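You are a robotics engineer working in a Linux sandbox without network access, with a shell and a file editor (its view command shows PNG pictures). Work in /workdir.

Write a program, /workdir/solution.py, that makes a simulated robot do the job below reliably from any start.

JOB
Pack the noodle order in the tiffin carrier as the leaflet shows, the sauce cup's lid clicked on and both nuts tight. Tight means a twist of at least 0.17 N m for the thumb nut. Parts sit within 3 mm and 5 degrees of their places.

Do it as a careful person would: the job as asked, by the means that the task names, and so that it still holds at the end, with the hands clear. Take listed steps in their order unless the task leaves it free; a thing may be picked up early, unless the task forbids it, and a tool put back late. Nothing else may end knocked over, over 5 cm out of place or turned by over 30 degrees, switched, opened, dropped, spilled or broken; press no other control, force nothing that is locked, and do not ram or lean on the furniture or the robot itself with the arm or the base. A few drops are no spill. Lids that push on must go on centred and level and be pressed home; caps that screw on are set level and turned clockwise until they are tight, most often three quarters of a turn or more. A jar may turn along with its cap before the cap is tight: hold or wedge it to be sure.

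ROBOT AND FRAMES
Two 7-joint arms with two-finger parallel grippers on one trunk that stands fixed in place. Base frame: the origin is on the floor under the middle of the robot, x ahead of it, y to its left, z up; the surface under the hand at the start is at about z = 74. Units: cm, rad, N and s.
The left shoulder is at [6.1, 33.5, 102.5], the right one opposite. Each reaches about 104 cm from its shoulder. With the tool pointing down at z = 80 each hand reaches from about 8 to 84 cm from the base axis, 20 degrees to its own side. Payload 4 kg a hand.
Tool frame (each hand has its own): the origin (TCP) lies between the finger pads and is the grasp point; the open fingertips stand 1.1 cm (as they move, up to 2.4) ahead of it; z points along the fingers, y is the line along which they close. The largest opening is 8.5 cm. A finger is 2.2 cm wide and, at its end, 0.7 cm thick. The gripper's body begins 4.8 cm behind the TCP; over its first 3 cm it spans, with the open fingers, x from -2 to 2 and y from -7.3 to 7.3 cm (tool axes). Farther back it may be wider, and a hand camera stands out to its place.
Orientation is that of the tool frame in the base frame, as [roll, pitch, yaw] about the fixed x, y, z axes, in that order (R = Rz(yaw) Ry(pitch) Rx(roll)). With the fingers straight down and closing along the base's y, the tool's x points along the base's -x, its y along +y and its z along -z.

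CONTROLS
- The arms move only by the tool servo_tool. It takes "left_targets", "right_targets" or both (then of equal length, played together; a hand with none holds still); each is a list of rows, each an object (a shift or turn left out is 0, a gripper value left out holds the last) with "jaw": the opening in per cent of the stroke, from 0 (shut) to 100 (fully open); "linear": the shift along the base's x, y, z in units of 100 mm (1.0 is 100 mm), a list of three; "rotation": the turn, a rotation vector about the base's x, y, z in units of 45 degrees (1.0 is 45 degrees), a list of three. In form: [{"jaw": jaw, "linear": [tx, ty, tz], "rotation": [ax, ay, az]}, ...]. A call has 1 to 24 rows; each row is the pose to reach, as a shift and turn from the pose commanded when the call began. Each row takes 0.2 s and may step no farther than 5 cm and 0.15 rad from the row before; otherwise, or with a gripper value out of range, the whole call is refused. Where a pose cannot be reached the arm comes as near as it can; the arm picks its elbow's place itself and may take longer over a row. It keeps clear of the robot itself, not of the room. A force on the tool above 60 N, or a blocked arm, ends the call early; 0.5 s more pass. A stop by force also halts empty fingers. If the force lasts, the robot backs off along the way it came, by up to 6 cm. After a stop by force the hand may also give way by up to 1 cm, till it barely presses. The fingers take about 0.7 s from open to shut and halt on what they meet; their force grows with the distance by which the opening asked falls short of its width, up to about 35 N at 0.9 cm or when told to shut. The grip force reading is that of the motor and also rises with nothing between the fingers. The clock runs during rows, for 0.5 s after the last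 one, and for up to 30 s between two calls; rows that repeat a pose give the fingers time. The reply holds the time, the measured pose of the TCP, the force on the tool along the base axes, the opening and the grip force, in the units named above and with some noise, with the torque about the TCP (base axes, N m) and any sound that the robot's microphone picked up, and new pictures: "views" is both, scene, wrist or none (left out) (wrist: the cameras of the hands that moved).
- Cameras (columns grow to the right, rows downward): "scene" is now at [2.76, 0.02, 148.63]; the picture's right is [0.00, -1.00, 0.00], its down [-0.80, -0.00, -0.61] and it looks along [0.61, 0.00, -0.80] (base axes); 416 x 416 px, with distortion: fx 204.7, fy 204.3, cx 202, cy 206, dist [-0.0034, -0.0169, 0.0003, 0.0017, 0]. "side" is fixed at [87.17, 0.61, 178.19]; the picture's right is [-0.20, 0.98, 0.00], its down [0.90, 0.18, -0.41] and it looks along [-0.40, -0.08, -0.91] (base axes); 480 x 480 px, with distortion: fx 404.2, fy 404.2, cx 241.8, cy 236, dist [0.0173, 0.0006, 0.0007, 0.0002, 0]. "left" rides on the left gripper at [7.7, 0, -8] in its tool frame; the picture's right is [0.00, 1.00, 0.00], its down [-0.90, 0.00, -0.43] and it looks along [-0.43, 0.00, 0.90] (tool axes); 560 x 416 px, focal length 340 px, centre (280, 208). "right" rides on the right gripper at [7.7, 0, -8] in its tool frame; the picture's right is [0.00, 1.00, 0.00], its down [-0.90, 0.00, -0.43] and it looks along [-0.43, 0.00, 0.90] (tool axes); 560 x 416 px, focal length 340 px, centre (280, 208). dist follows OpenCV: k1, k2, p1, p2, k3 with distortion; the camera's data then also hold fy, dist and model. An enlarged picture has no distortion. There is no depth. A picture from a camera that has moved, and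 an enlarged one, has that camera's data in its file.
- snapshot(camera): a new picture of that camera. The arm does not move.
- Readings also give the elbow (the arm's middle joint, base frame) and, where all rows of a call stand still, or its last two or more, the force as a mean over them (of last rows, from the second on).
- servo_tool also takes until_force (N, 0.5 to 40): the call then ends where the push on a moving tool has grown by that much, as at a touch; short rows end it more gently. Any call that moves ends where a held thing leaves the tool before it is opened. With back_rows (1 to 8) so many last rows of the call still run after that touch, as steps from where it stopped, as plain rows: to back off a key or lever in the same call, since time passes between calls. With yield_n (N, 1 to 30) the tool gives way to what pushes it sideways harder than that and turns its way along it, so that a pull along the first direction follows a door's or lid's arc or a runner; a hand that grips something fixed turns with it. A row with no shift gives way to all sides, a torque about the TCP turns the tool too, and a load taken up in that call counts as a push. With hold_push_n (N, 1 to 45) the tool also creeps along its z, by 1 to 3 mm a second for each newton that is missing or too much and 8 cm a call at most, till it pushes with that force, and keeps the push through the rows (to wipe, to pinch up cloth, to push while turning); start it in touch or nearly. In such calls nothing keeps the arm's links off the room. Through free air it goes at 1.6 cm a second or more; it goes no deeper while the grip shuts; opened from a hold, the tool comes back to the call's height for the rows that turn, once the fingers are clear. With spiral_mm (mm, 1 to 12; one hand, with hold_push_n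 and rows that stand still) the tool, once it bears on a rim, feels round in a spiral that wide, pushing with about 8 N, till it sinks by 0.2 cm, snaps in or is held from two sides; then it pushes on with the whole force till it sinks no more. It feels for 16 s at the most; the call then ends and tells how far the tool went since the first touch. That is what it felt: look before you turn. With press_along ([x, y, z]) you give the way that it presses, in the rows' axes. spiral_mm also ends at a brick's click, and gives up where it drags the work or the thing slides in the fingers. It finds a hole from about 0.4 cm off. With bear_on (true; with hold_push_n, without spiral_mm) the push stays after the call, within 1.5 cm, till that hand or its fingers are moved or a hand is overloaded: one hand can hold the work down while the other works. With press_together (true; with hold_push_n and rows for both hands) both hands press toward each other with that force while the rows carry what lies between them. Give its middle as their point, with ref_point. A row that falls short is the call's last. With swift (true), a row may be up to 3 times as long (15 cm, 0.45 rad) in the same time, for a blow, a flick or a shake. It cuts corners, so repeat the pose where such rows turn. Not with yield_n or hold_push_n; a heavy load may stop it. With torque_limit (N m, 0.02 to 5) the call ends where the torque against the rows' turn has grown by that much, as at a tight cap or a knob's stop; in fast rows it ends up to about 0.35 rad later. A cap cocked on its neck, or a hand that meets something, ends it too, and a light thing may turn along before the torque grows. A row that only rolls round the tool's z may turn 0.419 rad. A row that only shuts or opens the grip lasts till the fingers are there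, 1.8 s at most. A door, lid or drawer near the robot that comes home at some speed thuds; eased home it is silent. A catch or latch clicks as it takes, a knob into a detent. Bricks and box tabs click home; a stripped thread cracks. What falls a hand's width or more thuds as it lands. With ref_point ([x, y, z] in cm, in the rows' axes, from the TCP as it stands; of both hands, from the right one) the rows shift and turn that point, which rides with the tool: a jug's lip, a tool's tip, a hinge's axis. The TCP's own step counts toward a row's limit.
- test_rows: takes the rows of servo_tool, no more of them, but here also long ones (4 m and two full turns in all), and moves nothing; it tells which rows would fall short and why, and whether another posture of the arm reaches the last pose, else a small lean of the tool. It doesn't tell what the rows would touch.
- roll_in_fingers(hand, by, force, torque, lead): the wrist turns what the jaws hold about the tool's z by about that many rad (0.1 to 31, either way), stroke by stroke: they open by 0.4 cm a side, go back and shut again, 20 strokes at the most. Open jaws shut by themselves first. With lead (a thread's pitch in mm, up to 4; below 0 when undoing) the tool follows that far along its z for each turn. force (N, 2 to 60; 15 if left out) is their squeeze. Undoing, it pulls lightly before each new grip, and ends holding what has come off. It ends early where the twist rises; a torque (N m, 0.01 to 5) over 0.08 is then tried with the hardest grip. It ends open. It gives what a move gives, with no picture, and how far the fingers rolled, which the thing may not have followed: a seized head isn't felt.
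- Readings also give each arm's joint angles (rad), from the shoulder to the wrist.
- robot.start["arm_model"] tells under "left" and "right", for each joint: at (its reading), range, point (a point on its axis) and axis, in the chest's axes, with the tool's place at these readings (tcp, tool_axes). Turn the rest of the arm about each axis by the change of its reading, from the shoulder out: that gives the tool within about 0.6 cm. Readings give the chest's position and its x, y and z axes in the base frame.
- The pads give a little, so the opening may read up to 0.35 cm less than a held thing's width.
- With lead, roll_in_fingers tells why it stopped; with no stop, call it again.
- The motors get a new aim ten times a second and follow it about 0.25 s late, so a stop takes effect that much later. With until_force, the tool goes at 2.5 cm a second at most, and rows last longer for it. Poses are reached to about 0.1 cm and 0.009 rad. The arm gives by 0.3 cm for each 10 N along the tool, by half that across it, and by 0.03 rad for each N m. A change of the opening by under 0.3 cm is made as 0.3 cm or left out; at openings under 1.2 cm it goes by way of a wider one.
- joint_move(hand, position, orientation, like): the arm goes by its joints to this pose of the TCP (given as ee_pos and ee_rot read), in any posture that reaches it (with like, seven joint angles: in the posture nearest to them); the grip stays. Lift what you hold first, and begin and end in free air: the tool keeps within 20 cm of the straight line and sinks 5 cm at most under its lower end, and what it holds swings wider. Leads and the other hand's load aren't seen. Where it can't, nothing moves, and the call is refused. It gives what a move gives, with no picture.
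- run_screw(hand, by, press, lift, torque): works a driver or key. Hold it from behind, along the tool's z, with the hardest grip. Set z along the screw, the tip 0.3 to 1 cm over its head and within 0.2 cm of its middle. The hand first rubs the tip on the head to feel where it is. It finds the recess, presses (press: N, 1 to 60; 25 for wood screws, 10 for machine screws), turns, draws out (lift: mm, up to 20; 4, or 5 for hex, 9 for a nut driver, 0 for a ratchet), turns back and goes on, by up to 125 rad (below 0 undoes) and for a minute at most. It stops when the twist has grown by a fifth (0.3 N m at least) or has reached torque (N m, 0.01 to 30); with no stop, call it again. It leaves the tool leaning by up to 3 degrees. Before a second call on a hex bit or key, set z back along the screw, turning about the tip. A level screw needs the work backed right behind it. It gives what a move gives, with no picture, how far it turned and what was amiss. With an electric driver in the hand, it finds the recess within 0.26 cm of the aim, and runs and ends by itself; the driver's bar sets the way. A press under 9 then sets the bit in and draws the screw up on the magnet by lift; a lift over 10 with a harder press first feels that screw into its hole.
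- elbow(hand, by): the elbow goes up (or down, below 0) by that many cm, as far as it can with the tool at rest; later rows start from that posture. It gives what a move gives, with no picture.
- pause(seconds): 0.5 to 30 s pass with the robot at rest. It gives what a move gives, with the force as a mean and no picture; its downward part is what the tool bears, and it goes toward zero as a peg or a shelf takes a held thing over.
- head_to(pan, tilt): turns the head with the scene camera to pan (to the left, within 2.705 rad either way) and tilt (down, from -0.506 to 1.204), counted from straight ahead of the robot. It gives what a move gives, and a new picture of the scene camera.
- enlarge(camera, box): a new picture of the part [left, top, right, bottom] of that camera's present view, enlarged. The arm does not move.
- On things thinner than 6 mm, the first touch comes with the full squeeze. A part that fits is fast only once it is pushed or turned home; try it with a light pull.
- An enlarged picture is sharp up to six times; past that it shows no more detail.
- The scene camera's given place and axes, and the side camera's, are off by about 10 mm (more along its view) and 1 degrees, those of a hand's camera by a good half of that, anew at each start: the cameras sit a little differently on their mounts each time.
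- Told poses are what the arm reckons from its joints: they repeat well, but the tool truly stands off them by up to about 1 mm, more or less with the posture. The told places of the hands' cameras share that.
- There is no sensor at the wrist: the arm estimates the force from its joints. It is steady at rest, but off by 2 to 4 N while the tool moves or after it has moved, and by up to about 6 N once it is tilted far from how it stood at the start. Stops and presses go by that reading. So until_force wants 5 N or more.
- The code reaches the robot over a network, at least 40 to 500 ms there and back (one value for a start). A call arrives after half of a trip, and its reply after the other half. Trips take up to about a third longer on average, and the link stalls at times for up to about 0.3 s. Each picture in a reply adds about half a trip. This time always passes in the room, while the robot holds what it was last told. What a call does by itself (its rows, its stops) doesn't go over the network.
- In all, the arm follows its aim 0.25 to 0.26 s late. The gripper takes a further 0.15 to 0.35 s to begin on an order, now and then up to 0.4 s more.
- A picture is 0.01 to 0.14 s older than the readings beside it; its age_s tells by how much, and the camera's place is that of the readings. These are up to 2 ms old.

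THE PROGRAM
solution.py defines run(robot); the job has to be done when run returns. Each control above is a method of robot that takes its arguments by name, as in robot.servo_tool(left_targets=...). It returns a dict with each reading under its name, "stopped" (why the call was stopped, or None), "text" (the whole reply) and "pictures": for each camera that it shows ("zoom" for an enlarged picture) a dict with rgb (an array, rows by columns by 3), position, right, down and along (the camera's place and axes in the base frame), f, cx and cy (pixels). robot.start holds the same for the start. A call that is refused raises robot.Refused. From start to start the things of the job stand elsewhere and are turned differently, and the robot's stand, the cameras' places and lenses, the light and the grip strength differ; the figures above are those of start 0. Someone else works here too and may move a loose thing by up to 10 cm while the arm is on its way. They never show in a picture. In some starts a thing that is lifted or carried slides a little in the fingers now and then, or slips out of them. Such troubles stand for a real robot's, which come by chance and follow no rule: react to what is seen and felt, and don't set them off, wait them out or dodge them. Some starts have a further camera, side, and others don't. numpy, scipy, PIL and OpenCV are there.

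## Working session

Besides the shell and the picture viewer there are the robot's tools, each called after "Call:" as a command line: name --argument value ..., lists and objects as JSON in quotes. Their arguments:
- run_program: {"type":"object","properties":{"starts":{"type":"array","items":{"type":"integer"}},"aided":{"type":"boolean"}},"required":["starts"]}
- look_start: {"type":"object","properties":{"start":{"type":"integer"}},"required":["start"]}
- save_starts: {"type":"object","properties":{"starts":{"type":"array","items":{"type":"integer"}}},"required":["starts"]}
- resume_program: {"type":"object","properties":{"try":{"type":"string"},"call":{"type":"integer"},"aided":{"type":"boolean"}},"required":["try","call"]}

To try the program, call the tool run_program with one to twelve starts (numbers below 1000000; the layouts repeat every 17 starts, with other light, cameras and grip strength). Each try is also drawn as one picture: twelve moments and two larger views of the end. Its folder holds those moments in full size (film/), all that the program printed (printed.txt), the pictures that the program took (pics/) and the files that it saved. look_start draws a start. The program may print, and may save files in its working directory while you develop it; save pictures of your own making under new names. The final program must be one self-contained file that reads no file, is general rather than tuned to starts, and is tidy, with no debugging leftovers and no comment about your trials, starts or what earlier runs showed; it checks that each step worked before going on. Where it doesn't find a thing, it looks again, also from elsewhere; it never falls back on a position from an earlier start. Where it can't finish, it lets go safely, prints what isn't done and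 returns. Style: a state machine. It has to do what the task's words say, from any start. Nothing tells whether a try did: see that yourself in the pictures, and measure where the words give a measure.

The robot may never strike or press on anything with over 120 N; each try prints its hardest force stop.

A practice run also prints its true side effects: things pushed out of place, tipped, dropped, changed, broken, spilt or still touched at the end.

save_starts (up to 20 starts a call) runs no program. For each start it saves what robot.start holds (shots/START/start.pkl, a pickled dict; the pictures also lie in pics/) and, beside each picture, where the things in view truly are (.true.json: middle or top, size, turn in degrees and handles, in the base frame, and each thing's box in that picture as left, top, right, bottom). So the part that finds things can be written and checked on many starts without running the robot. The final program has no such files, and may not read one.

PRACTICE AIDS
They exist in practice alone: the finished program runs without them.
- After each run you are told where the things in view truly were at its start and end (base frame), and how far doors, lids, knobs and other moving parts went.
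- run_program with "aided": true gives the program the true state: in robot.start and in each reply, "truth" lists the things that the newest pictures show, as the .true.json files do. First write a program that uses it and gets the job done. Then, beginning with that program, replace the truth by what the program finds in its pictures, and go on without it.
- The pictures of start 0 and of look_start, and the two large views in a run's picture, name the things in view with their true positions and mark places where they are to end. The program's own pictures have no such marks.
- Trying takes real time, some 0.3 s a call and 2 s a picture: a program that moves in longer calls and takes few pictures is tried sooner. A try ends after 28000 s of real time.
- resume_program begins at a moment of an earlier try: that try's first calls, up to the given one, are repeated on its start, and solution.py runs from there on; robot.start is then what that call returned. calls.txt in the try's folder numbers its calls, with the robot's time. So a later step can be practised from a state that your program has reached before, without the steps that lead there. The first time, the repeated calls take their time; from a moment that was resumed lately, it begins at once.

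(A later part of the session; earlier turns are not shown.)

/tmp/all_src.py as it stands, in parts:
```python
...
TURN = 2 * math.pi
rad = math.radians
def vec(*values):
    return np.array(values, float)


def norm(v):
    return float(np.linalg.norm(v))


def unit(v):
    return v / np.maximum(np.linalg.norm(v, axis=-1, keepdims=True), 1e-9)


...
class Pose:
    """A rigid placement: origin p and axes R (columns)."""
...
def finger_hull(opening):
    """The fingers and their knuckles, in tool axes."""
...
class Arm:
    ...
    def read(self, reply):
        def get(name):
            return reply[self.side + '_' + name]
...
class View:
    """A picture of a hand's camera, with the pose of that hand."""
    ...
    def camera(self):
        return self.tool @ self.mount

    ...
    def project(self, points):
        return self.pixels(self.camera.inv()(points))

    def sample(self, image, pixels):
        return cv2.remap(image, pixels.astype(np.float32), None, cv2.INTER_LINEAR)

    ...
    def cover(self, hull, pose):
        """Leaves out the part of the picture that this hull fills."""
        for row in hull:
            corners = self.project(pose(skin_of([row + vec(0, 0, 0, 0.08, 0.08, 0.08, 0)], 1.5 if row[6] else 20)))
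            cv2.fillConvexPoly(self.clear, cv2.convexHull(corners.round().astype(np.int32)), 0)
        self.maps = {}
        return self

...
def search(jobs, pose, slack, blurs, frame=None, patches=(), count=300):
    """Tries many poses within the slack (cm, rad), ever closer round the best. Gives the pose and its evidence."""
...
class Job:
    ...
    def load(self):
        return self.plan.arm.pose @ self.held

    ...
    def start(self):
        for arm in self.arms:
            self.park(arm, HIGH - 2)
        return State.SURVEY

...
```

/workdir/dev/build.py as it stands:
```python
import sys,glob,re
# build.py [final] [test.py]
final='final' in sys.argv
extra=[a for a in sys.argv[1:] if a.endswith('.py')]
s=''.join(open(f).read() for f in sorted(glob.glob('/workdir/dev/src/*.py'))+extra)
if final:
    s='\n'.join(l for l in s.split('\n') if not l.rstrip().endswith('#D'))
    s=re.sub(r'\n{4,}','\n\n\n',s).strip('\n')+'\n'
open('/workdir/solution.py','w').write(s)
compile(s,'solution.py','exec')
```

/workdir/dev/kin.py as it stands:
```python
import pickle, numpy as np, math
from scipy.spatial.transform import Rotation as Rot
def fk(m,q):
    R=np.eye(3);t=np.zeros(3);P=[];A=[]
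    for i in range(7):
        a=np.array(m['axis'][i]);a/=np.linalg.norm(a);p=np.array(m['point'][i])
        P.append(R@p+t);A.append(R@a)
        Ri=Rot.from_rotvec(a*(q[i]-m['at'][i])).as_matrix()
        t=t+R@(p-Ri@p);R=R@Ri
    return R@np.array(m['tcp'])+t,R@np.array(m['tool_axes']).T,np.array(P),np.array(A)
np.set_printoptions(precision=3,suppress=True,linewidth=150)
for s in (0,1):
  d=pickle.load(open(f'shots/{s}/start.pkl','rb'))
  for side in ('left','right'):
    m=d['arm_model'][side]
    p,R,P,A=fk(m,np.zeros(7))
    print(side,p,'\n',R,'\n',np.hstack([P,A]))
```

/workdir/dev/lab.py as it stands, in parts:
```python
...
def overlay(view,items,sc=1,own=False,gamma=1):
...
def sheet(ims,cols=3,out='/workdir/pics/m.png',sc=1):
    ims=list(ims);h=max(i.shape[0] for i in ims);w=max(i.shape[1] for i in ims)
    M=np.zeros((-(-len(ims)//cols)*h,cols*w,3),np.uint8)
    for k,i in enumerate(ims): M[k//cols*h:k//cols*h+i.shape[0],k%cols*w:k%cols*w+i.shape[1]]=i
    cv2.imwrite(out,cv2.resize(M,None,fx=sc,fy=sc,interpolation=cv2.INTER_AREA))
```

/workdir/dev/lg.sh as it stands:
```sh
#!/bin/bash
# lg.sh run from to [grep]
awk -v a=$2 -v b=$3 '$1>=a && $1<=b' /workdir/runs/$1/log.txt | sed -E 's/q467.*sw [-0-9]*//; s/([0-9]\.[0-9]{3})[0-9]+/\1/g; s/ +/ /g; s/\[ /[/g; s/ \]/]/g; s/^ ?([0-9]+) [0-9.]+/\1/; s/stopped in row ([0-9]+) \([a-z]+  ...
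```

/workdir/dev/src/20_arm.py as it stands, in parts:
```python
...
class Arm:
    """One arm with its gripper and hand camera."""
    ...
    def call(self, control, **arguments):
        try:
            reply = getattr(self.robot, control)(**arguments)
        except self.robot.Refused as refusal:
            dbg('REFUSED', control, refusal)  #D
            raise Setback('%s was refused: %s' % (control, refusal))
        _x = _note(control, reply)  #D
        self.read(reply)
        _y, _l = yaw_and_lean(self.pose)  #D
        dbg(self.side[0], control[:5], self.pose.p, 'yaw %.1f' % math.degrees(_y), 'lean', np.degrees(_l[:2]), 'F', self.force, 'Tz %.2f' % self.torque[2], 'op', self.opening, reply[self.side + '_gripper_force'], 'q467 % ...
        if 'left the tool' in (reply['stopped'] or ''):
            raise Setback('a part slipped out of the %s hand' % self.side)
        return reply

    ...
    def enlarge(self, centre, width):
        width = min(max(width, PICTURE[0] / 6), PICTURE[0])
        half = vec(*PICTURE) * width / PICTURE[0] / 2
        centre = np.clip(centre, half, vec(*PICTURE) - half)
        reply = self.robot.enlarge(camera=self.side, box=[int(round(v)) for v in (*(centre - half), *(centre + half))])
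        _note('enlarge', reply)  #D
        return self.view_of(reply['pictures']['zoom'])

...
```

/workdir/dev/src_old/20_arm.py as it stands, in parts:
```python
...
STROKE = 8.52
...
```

```bash
cd /workdir/dev; cat > /tmp/a.py <<'E'
import pickle,re,glob,numpy as np
np.set_printoptions(precision=2,suppress=True,linewidth=170)
for k in range(17):
    s=pickle.load(open('/workdir/shots/%d/start.pkl'%k,'rb'))
    print(k,np.array(s['left_joint angles']),np.array(s['left_ee_pos']).round(0),np.array(s['right_joint angles']),np.array(s['right_ee_pos']).round(0))
E
./py /tmp/a.py; cd /workdir; python3 dev/kin.py | head -24
```

```text
0 [ 0.25  0.38 -0.43  1.38  0.15  1.41  2.47] [ 45.  10. 106.] [ 0.35  0.71  1.13  1.32 -0.63  1.49 -2.42] [ 56. -45. 100.]
1 [ 0.06  0.39 -0.65  1.45  0.24  1.38  2.42] [ 44.  12. 105.] [-0.73  0.63 -1.45  1.55  0.63  1.52  2.4 ] [ 46. -28. 105.]
2 [ 0.15  0.59 -0.54  1.21  0.29  1.42  2.48] [ 53.  11. 102.] [ 0.5   0.35  1.02  1.51 -0.3   1.45 -2.62] [ 47. -42. 107.]
3 [ 0.68  0.29 -0.09  1.52  0.02  1.33  2.38] [ 37.   4. 104.] [ 0.8   0.46  1.19  1.66 -0.44  1.32 -2.68] [ 48. -33. 101.]
4 [ 0.01  0.57 -0.64  1.35  0.34  1.33  2.49] [ 52.  15. 100.] [-0.8   0.55 -1.46  1.49  0.54  1.58  2.52] [ 45. -30. 109.]
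5 [ 0.19  0.41 -0.51  1.44  0.2   1.35  2.43] [ 45.  10. 103.] [-0.7   0.68 -1.23  1.44  0.64  1.46  2.62] [ 52. -35. 101.]
6 [ 0.12  0.36 -0.56  1.41  0.19  1.42  2.47] [ 44.  12. 106.] [-0.67  0.6  -1.44  1.42  0.59  1.62  2.43] [ 47. -27. 109.]
7 [-0.02  0.58 -0.66  1.39  0.36  1.29  2.48] [52. 15. 99.] [ 2.1  -0.62  1.44  1.65  0.62  1.58  2.46] [ 43. -33. 107.]
8 [ 0.05  0.59 -0.61  1.34  0.34  1.31  2.48] [53. 13. 99.] [-0.92  0.61 -1.59  1.57  0.61  1.58  2.47] [ 44. -32. 107.]
9 [-0.22  0.33 -0.89  1.47  0.26  1.46  2.47] [ 43.  17. 108.] [-0.83  0.59 -1.51  1.54  0.59  1.57  2.47] [ 45. -31. 107.]
10 [ 0.65  0.3  -0.13  1.52  0.04  1.33  2.36] [ 37.   4. 104.] [-0.73  0.64 -1.46  1.56  0.64  1.51  2.39] [ 46. -28. 104.]
11 [-0.02  0.58 -0.69  1.36  0.37  1.33  2.47] [ 52.  15. 100.] [-0.72  0.68 -1.25  1.42  0.65  1.49  2.63] [ 52. -35. 102.]
12 [ 0.72  0.37 -0.1   1.53  0.04  1.24  2.32] [ 38.   1. 101.] [ 0.53  0.44  0.96  1.5  -0.36  1.38 -2.69] [ 50. -37. 103.]
13 [ 0.13  0.38 -0.57  1.44  0.21  1.38  2.44] [ 45.  11. 105.] [-0.68  0.55 -1.21  1.45  0.52  1.49  2.62] [ 49. -31. 105.]
14 [ 0.26  0.43 -0.47  1.4   0.2   1.35  2.41] [ 45.   8. 103.] [ 0.46  0.49  1.11  1.39 -0.44  1.52 -2.51] [ 51. -43. 107.]
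15 [ 0.23  0.62 -0.47  1.16  0.27  1.42  2.48] [ 54.   8. 102.] [ 0.53  0.43  0.97  1.5  -0.36  1.4  -2.68] [ 50. -38. 104.]
16 [ 0.24  0.63 -0.51  1.1   0.29  1.48  2.45] [ 54.   7. 103.] [-0.64  0.53 -1.31  1.42  0.51  1.57  2.51] [ 47. -27. 108.]
left [  6.017  32.871 104.458] 
 [[-1.  0.  0.]
 [-0. -1. -0.]
 [ 0. -0.  1.]] 
 [[  6.     33.    -12.84    0.      0.     -1.   ]
 [  5.998  33.536  -0.      0.      1.      0.   ]
 [  5.998  34.172  21.04    0.      0.      1.   ]
 [  6.005  33.537  42.076  -0.      1.      0.   ]
 [  6.007  32.901  62.909   0.     -0.      1.   ]
 [  6.011  32.877  73.508   0.      1.      0.   ]
 [  6.015  32.866  90.248   0.     -0.      1.   ]]
right [  5.996 -32.863 104.454] 
 [[-1. -0.  0.]
 [ 0. -1.  0.]
 [ 0.  0.  1.]] 
 [[  6.    -33.    -12.84    0.      0.      1.   ]
 [  5.996 -33.541   0.      0.      1.      0.   ]
 [  5.997 -34.176  21.039   0.      0.     -1.   ]
 [  6.001 -33.538  42.073   0.      1.      0.   ]
 [  5.999 -32.897  62.918  -0.     -0.     -1.   ]
 [  5.993 -32.879  73.504   0.      1.     -0.   ]
 [  5.992 -32.866  90.254  -0.     -0.     -1.   ]]
left [  6.     32.862 104.469] 
 [[-1. -0. -0.]
```

```bash
cd /workdir; L=1 W=220 dev/lg.sh 028_start5 260 275 | grep -v candidate; echo; L=1 W=220 dev/lg.sh 028_start0 252 262 | grep -v candidate; grep -h 'heard' runs/028*/log.txt | sed -E 's/.*heard: //' | cut -c1-80| sort | uniq -c; echo; W=200 dev/lg.sh 028_start6 129 133
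```

```text
260 tips 0.78 <62.62 -6.60 74.00 yaw -91.6 tilt 0.0> moved [-0.07 0.06 -0.] 0.28
260 == TAKE handle
261 l [57.02 39.86 84.84] yaw 134.6 lean [-14.19 14.54] F [-0.7 -0.5 0.3] Tz 0.16 op 3.84 0.0 
262 match 0.96 <56.74 39.76 74.00 yaw 134.5 tilt 0.0> moved [-0.08 0.02 -0.] [-0. -0. 0.04]
262 TRUTH carrying handle [56.8, 39.8, 77.5] 135.0 0 [74.0, 81.0]
263 l [56.87 39.97 84.87] yaw 134.5 lean [-14.09 14.07] F [-1.2 -1.6 0.3] Tz 0.09 op 3.84 0.0 
264 l [56.89 39.89 80.7] yaw 134.5 lean [-14.09 14.07] F [-0.2 -0.6 1.] Tz 0.07 op 3.84 0.1 
265 l [56.88 39.9 80.72] yaw 134.5 lean [-14.09 14.07] F [-0.29 -0.55 1.27] Tz 0.06 op 1.56 26.2 
266 l [56.92 39.91 82.76] yaw 134.5 lean [-14.09 14.07] F [-0.9 -0.6 -2.2] Tz -0.09 op 1.56 26.0 
266 == THREAD handle
267 l [58.89 23.26 101.34] yaw -177.1 lean [-8.91 2.08] F [-1.2 1.3 0.] Tz 0.07 op 0.0 19.0 heard: thud, thud | S12 the held thing left the tool; the commanded pose is now the measured one
267 SETBACK a part slipped out of the left hand
267 == RECOVER handle
268 l pause [58.88 23.24 101.36] yaw -177.3 lean [-9.02 2.11] F [-0.4 0.77 0.76] Tz 0.09 op 0.0 19.6 
269 r pause [39.99 -42. 106.03] yaw 178.3 lean [0.03 0.17] F [-0.75 -0.34 -0.94] Tz -0.06 op 8.52 0.1 
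270 l [58.88 23.24 101.35] yaw -177.3 lean [-9.02 2.11] F [-0.36 0.79 0.8] Tz 0.08 op 1.0 0.0 
271 l [39.98 42.02 105.97] yaw -177.3 lean [-0.1 0.11] F [-0.7 -0.2 -0.7] Tz -0.02 op 1.0 0.0 
271 == FIND handle
272 l [65.03 24.3 99.29] yaw -179.6 lean [0.38 -0.23] F [-2. 1. -1.1] Tz 0.14 op 8.52 0.0 
274 l [60.3 30.69 99.29] yaw -105.2 lean [-0.16 -0.17] F [-0.7 -0.9 0.1] Tz 0.01 op 8.52 0.1 

252 r [46.78 -26.64 79.45] yaw -179.7 lean [0.09 0.23] F [-1.8 0.3 1.7] Tz -0.06 op 4.32 0.1 
253 r [46.72 -26.62 77.49] yaw -179.7 lean [0.09 0.29] F [-1.4 0.5 1.6] Tz -0.03 op 4.32 0.1 
254 r [46.74 -26.62 77.52] yaw -179.7 lean [0.09 0.23] F [-1.45 0.3 1.49] Tz -0.03 op 2.09 34.9 
255 r [46.77 -26.62 79.58] yaw -179.7 lean [0.09 0.23] F [-1.4 -0.1 -1.] Tz -0.12 op 2.09 34.6 
255 == SET_IN tiffin lid
256 r [46.72 -26.64 92.72] yaw -179.7 lean [0.21 0.] F [-3. 0.8 -0.5] Tz -0.16 op 0.0 27.7 S4 the held thing left the tool; the commanded pose is now the measured one
256 SETBACK a part slipped out of the right hand
256 == RECOVER tiffin lid
257 l pause [40.01 42.01 105.98] yaw 102.2 lean [-0.13 0.06] F [0.06 -0.13 0.33] Tz 0.03 op 8.52 0.0 
258 r pause [46.7 -26.63 92.71] yaw -179.7 lean [0.09 0.] F [-1.64 0.59 0.53] Tz -0.12 op 0.0 28.5 
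259 r [46.7 -26.63 92.71] yaw -179.7 lean [0.21 0.] F [-1.64 0.6 0.49] Tz -0.13 op 1.01 0.1 
260 r [40.02 -42.01 106.03] yaw -179.7 lean [0.21 0.] F [-1.9 1.6 0.7] Tz -0.06 op 1.01 0.1 
260 == FIND tiffin lid
261 r [53.22 -26.58 96.98] yaw -179.9 lean [-0.32 -0.12] F [-1.9 0.1 1.3] Tz -0.09 op 8.52 0.0 
      5 snap
      1 snap | stopped in row 10 (right hand): TOUCH
      1 snap | stopped in row 11 (right hand): TOUCH
      1 snap | stopped in row 12 (right hand): TOUCH
      1 thud, thud | stopped in row 12 (left hand): the held thing left the tool; the co

129 r [44.04 -11.34 79.94] yaw 180.0 F [-0.6 -0.6 -1.7] op 5.13 5.0 
129 == SET_IN noodle nest
130 r [59. -2.62 97.63] yaw -179.0 F [-1.6 -0.4 -1.5] op 5.13 4.5 
131 match 0.69 <58.92 -2.63 94.46 yaw -179.0 tilt 2.2> moved [-0.15 -0. -0.1] [-0.07 2.27 -0.01]
131 match 0.97 <58.51 -2.64 94.21 yaw -179.0 tilt 10.5> moved [-0.56 -0.01 -0.35] [-0.05 10.58 0.01]
131 TRUTH noodle nest [59.0, -2.6, 96.0] 172.0 0 [94.5, 97.4]
132 guard 0.91 [-0.05 0.02 0.] 252
132 aim <59.16 -2.65 80.33 yaw -178.6 tilt 0.0> askew 0.185 gap -0.11
132 SETBACK the noodle nest has slid too far in the fingers
132 == RECOVER noodle nest
133 l pause [39.96 42.01 106.02] yaw -137.6 F [-0.11 -0.92 1.16] op 8.53 0.0 
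```

```bash
cd /workdir/dev; cat > /tmp/v1.py <<'E'
from lab import *
ims=[]
for run,calls in (('028_start9',(94,104,114)),('028_start6',(131,)),('028_start13',(135,172,179,180)),('028_start3',(158,))):
    V=load(run)
    for v in V:
        if v.call in calls:
            ims.append(overlay(v,[]))
sheet(ims,3,sc=.85)
E
./py /tmp/v1.py
```

```text
(no output)
```

View /workdir/pics/m.png

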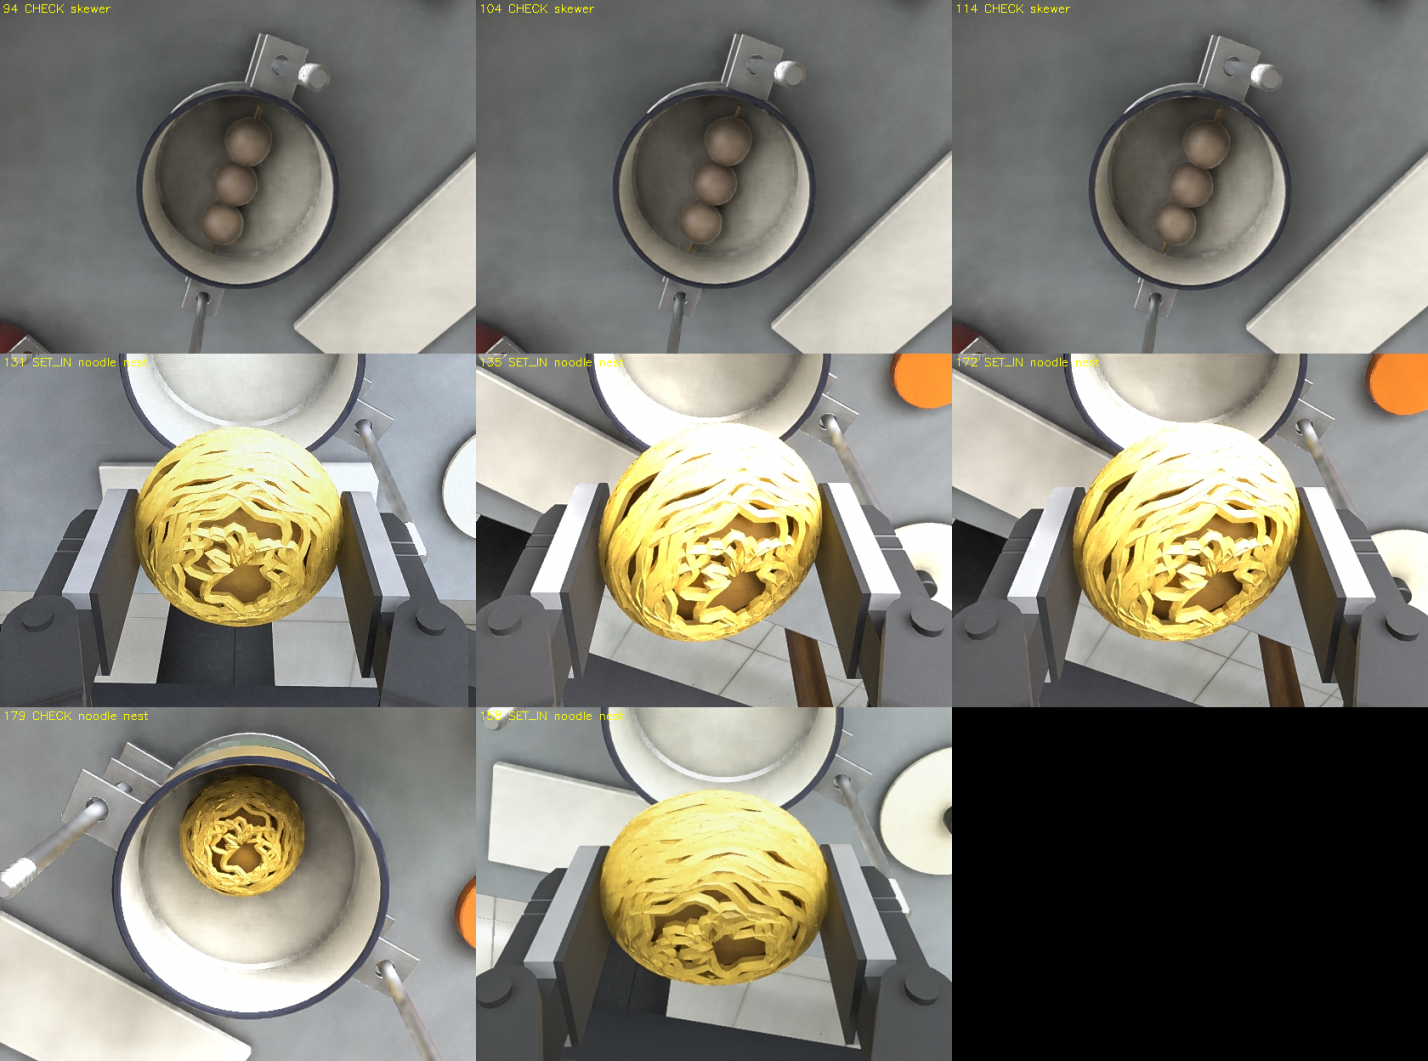

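```bash
cd /workdir; sed -i "s/'q467 %.2f %.2f %.2f sw %.0f' % (self.joints\[3\], self.joints\[5\], self.joints\[6\], math.degrees(self.swivel()))/'q467 %.2f %.2f %.2f q123 %.1f %.1f %.1f sw %.0f' % (self.joints[3], self.joints[5], self.joints[6], *self.joints[:3], math.degrees(self.swivel()))/" dev/src/20_arm.py
cat > dev/t_x.py <<'E'


def run(robot):
    arm = Arm(robot, 'left')
    def show(tag, r): print(tag, r['left_opening'], r['left_gripper_force'], r['stopped'])
    arm.enlarge(vec(280, 250), 300)
    for k in range(3):
        for o in (5.9, 5.55, 5.25, 4.95):
            show(o, robot.servo_tool(left_targets=[{'jaw': 100 * o / STROKE}] * 3))
        show('wait', robot.pause(seconds=2))
        show('up', robot.servo_tool(left_targets=[{'linear': [0, 0, z]} for z in (.1, .2, .2)]))
        show('down', robot.servo_tool(left_targets=[{'linear': [0, 0, -z]} for z in (.1, .2, .2)]))
        show('open', robot.servo_tool(left_targets=[{'jaw': 100 * 7.46 / STROKE}] * 3))
        arm.enlarge(vec(280, 250), 300)
E
python3 dev/build.py dev/t_x.py
```

```text
(no output)
```

Call:
resume_program --try "028_start16" --call 170

```text
start 16: the program ran to its end; ended at 384 s after 28 calls; force stops 0; side effects: none; picture: runs/029_start16/film.png
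truly, at the start (base frame, cm): tiffin frame middle [68.0, -0.9, 83.6], turned -77.0 degrees; green tin middle [48.7, 20.5, 76.6], turned -101.0 degrees; yellow tin middle [69.1, -19.4, 76.6], turned 13.0 degrees; red tin middle [66.5, 20.6, 76.6], turned -70.0 degrees; meatball skewer middle [43.6, -1.6, 75.2], turned -80.0 degrees; noodle nest middle [53.9, -5.1, 76.2], turned -171.0 degrees; chilli sauce cup middle [48.2, -41.1, 75.4], turned 71.0 degrees; tiffin lid middle [52.5, -22.5, 75.2], turned -85.0 degrees; carrying handle middle [57.5, 34.7, 77.5], turned 16.0 degrees; cup lid middle [60.1, -34.7, 74.5], turned -70.0 degrees; thumb nut middle [61.9, -42.8, 74.7], turned -166.0 degrees; thumb nut middle [70.5, -34.7, 74.7], turned 45.0 degrees; serving board middle [51.6, -3.6, 74.4], turned -91.0 degrees; leaflet middle [93.1, -0.8, 87.3], turned -78.0 degrees
truly, at the end (base frame, cm): tiffin frame middle [62.8, 5.6, 83.6], turned -92.0 degrees; green tin middle [62.8, 5.6, 77.4], turned -92.0 degrees; yellow tin middle [62.9, 5.7, 82.2], turned 88.0 degrees; red tin middle [66.5, 20.6, 76.6], turned -70.0 degrees; meatball skewer middle [62.7, 5.6, 76.7], turned -92.0 degrees; noodle nest middle [53.8, -5.1, 76.2], turned -171.0 degrees; chilli sauce cup middle [48.2, -41.1, 75.4], turned 71.0 degrees; tiffin lid middle [52.5, -22.5, 75.2], turned -85.0 degrees; carrying handle middle [57.5, 34.7, 77.5], turned 16.0 degrees; cup lid middle [60.1, -34.7, 74.5], turned -70.0 degrees; thumb nut middle [61.9, -42.8, 74.7], turned -166.0 degrees; thumb nut middle [70.5, -34.7, 74.7], turned 45.0 degrees; serving board middle [51.6, -3.6, 74.4], turned -91.0 degrees; handle board middle [33.7, -69.3, 81.3], turned -90.0 degrees; leaflet middle [93.1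, -0.8, 87.3], turned -78.0 degrees; tomato sauce bottle middle [18.0, -61.3, 81.0], turned -90.0 degrees
5.9 5.92 0.1 None
5.55 5.53 0.1 None
5.25 5.28 1.2 None
4.95 5.08 6.6 None
wait 5.08 6.3 None
up 5.08 5.9 None
down 5.08 6.5 None
open 7.46 0.1 None
5.9 5.92 0.1 None
5.55 5.53 0.0 None
5.25 5.28 0.7 None
4.95 5.08 5.8 None
wait 5.08 6.8 None
up 5.08 6.5 None
down 5.08 6.3 None
open 7.46 0.0 None
5.9 5.92 0.0 None
5.55 5.53 0.0 None
5.25 5.28 1.2 None
4.95 5.08 6.6 None
wait 5.08 6.4 None
up 5.08 6.5 None
down 5.08 6.0 None
open 7.46 0.1 None
```

```bash
cd /workdir
for p in skewer 'sauce cup' 'cup lid'; do echo "--- $p"; for s in 0 2 3 4 5 6 8 9 10 13 16; do echo -n "$s: "; awk -v p="$p" '/== /{f=($0 ~ "== (TAKE|CORRECT) " p)} f{print}' runs/028_start$s/log.txt | grep -oE 'op [0-9.]+ [0-9.]+' | awk '$3>0.6{printf "%s/%s ",$2,$3}'; echo; done; done; for s in 0 2 3 4 5 6 8 9 10 13 16; do grep -A1 -B1 -E 'ERROR (skewer|noodle|sauce|cup|tiffin lid)' runs/028_start$s/log.txt | grep -v '^--' | python3 -c "
import sys,re
L=sys.stdin.read().split('\n')
o=[]
for i,l in enumerate(L):
    if 'ERROR' in l:
        m=re.search(r'ERROR (\w+).*?<([-\d.]+) ([-\d.]+) [-\d.]+ yaw ([-\d.]+)',l)
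        t=[re.search(r'\[([-\d.]+), ([-\d.]+), [-\d.]+\] ([-\d.]+)',L[k]) for k in (i-1,i+1)]
        if all(t):
            d=[float(t[0][k])-float(t[1][k]) for k in (1,2,3)]
            o.append('%s %.2f/%.2f'%(m[1][:4],(float(m[2])**2+float(m[3])**2)**.5,(d[0]**2+d[1]**2)**.5)+(' y%s/%.0f'%(m[4],(d[2]+90)%180-90) if m[1]=='skewer' else ''))
print($s,' | '.join(o))
"; done
```

```text
--- skewer
0: 2.59/7.5 2.59/7.4 
2: 2.61/7.7 2.61/7.1 
3: 2.59/7.1 2.59/7.3 2.34/2.0 2.34/2.3 2.34/1.8 
4: 2.59/5.4 2.59/5.5 
5: 2.6/6.3 2.6/6.6 
6: 2.59/5.9 2.59/5.5 
8: 2.68/6.7 2.68/6.6 2.6/5.7 2.6/6.1 2.6/5.7 
9: 2.6/6.0 2.6/6.1 2.39/3.0 2.39/2.7 2.39/1.9 2.43/1.9 2.43/2.1 2.43/2.0 2.49/0.9 
10: 2.59/7.1 2.59/6.5 
13: 2.6/9.7 2.6/9.7 
16: 2.59/9.1 2.59/9.5 2.45/3.5 2.45/3.6 2.45/3.3 
--- sauce cup
0: 4.8/20.0 4.8/20.4 
2: 4.85/17.1 4.85/17.8 
3: 4.79/15.8 4.79/21.0 
4: 4.81/4.6 4.81/4.0 
5: 4.84/17.6 4.84/17.7 
6: 4.83/4.7 4.83/4.2 
8: 4.84/18.7 4.84/18.7 
9: 
10: 4.82/20.3 4.82/20.9 
13: 
16: 
--- cup lid
0: 5.47/20.3 5.47/20.4 
2: 5.45/17.7 5.45/17.3 
3: 5.49/20.5 5.49/20.3 
4: 5.48/4.0 5.48/4.5 
5: 5.48/17.9 5.48/17.0 5.48/16.8 5.48/17.6 
6: 5.48/3.8 5.48/3.3 
8: 5.48/19.6 5.48/19.6 5.48/18.7 5.48/18.6 5.48/18.8 
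9: 
10: 5.47/16.7 5.47/16.9 
13: 
16: 
0 skew 0.11/0.10 y0.9/1 | nood 0.36/0.41 | nood 0.07/0.14 | sauc 0.07/0.14 | cup 0.06/0.00 | cup 0.15/0.30 | tiff 0.06/0.10
2 skew 0.03/0.00 y0.9/1 | nood 0.04/0.10 | sauc 0.08/0.00 | cup 0.04/0.00 | cup 0.01/0.00 | tiff 0.09/0.00
3 skew 0.17/0.20 y1.4/0 | skew 0.16/0.30 y-0.1/-2 | nood 0.47/0.41 | nood 0.05/0.00 | sauc 0.07/0.10 | cup 0.05/0.00 | cup 0.12/0.14 | tiff 0.07/0.10
4 skew 0.06/0.10 y-1.9/-2 | nood 0.05/0.10 | sauc 0.09/0.14 | cup 0.07/0.14 | cup 0.16/0.22 | tiff 0.09/0.10
5 skew 0.07/0.10 y0.2/0 | nood 0.15/0.20 | sauc 0.10/0.14 | cup 0.03/0.00 | cup 0.13/0.10 | tiff 0.01/0.00
6 skew 0.09/0.14 y-0.3/0 | nood 0.36/0.36 | nood 0.02/0.00 | sauc 0.06/0.00 | cup 0.07/0.10 | cup 0.05/0.10 | tiff 0.05/0.00
8 skew 0.31/0.41 y-0.1/-1 | skew 0.06/0.14 y-0.8/-1 | nood 0.05/0.10 | sauc 0.06/0.10 | cup 0.11/0.00 | cup 0.19/0.20 | cup 0.04/0.10 | tiff 0.06/0.10
9 skew 0.18/0.14 y0.7/0 | skew 0.19/0.00 y3.2/-1 | skew 0.18/0.00 y0.6/-4
10 skew 0.04/0.00 y-0.2/0 | nood 0.14/0.14 | sauc 0.09/0.14 | cup 0.02/0.00 | cup 0.13/0.14 | tiff 0.12/0.10
13 skew 0.13/0.10 y1.1/0 | nood 1.81/1.92
16 skew 0.39/0.40 y-0.8/-1 | skew 0.10/0.10 y-0.4/0
```

```bash
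cd /workdir/dev; cat > /tmp/ds.py <<'E'
from lab import *
import pickle
out=[]
for run in sorted(glob.glob('/workdir/runs/02[78]_*')):
    with open(run+'/views.pkl','rb') as f:
        while True:
            try: d=pickle.load(f)
            except EOFError: break
            if any(d['tag']==a+' '+b for a in ('TAKE','SET_IN','CHECK') for b in ('noodle nest','skewer')):
                d['run']=run.split('/')[-1]; out.append(d)
pickle.dump(out,open('/workdir/dev/food.pkl','wb')); print(len(out))
E
./py /tmp/ds.py
cat >> lab.py <<'E'
def view_from(d):
    v=View(dict(rgb=cv2.imdecode(d['png'],1),f=d['f'],cx=d['c'][0]+.5,cy=d['c'][1]+.5),Pose(*d['tool']),Pose(*d['mount']))
    v.opening=d['opening']; v.cover(finger_hull(v.opening),v.tool)
    v.call,v.tag,v.side,v.truth,v.run=d['call'],d['tag'],d['side'],d['truth'],d.get('run'); return v
def true_of(v,name):
    t=[t for t in v.truth or [] if t['name']==name]
    return t[0] if t else None
E
cat > /tmp/n1.py <<'E'
from lab import *
D=pickle.load(open('food.pkl','rb'))
rows=[]
for d in D:
    if 'nest' not in d['tag'] or d['f']<400 or d['run'].endswith('t16'): continue
    v=view_from(d); t=true_of(v,'noodle nest')
    if not t or t['tilt']>1: continue
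    c=vec(*t['centre']); cam=v.camera
    y=v.log[...,1]-v.log[...,2]
    p=v.project(c); dist=norm(c-cam.p); r=2.4*v.f/dist
    for a in np.arange(0,TURN,.1):
        rr=np.arange(.55*r,1.45*r,.5); px=p+rr[:,None]*vec(math.cos(a),math.sin(a))
        if v.sample(v.clear,px[None]).min()<1: continue
        prof=v.sample(y,px[None])[0]; sl=prof[:-4]-prof[4:]; k=sl.argmax()
        if sl[k]<.25: continue
        q=px[k+2]; rows.append((len(rows),a,*q,d['call']))
        ray=cam.R@unit(vec(*((q-v.centre)/v.f),1))
        rows[-1]=(id(d),a,*ray,*cam.p,*c,d['tag'].startswith('CHECK'))
R=np.array(rows); out=[]
for i in range(2,len(R)-2):
    if R[i-2,0]==R[i+2,0] and abs(R[i+2,1]-R[i-2,1]-.4)<.01:
        n=unit(np.cross(R[i-2,2:5],R[i+2,2:5])); h=n@(R[i,5:8]+R[i,2:5]*norm(R[i,8:11]-R[i,5:8])-R[i,8:11])
        if h<0: n,h=-n,-h
        out.append((math.degrees(math.asin(n[2])),h))
O=np.array(out)
for lo in range(-60,60,8):
    o=O[(O[:,0]>=lo)&(O[:,0]<lo+8)]
    if len(o)>4:
        e=rad(o[:,0].mean()); print(lo+4,len(o),np.percentile(o[:,1],[20,50,80]).round(2),'oval %.2f'%math.hypot(2.68*math.cos(e),1.475*math.sin(e)))
E
./py /tmp/n1.py
```

```text
114
-32 33 [1.18 1.55 2.04] oval 2.42
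-24 85 [1.52 2.26 2.52] oval 2.52
-16 84 [1.52 2.52 2.64] oval 2.62
-8 140 [1.59 2.59 2.67] oval 2.66
0 112 [2.47 2.64 2.69] oval 2.68
8 117 [1.76 2.61 2.66] oval 2.66
16 185 [1.66 2.57 2.65] oval 2.60
24 140 [1.75 2.55 2.6 ] oval 2.54
32 47 [2.45 2.49 2.53] oval 2.40
40 115 [2.32 2.38 2.42] oval 2.25
48 79 [2.2  2.26 2.31] oval 2.12
```

```bash
cd /workdir/dev; cat > /tmp/n2.py <<'E'
from lab import *
D=pickle.load(open('food.pkl','rb'))
ims=[]
sel=[d for d in D if d['tag']=='CHECK skewer'][::2][:8]+[d for d in D if d['tag']=='TAKE skewer'][:2]+[d for d in D if d['tag']=='SET_IN skewer' and d['f']>400][:2]
for d in sel:
    v=view_from(d); t=true_of(v,'meatball skewer'); c=v.project(vec(*t['centre'])).astype(int); r=int(5.2*v.f/norm(vec(*t['centre'])-v.camera.p))
    ch=cv2.GaussianBlur(v.log[...,0]-v.log[...,1],(0,0),1.0); ch=ch-np.median(ch)
    g=np.clip(60+900*ch,0,255).astype('uint8')
    def crop(im): return cv2.resize(cv2.getRectSubPix(im,(int(1.3*r),2*r),tuple(map(float,c))),(170,262))
    ims.append(np.hstack([crop(v.rgb[...,::-1].copy()),crop(cv2.cvtColor(g,cv2.COLOR_GRAY2BGR))]))
sheet(ims,4)
E
./py /tmp/n2.py
```

```text
(no output)
```

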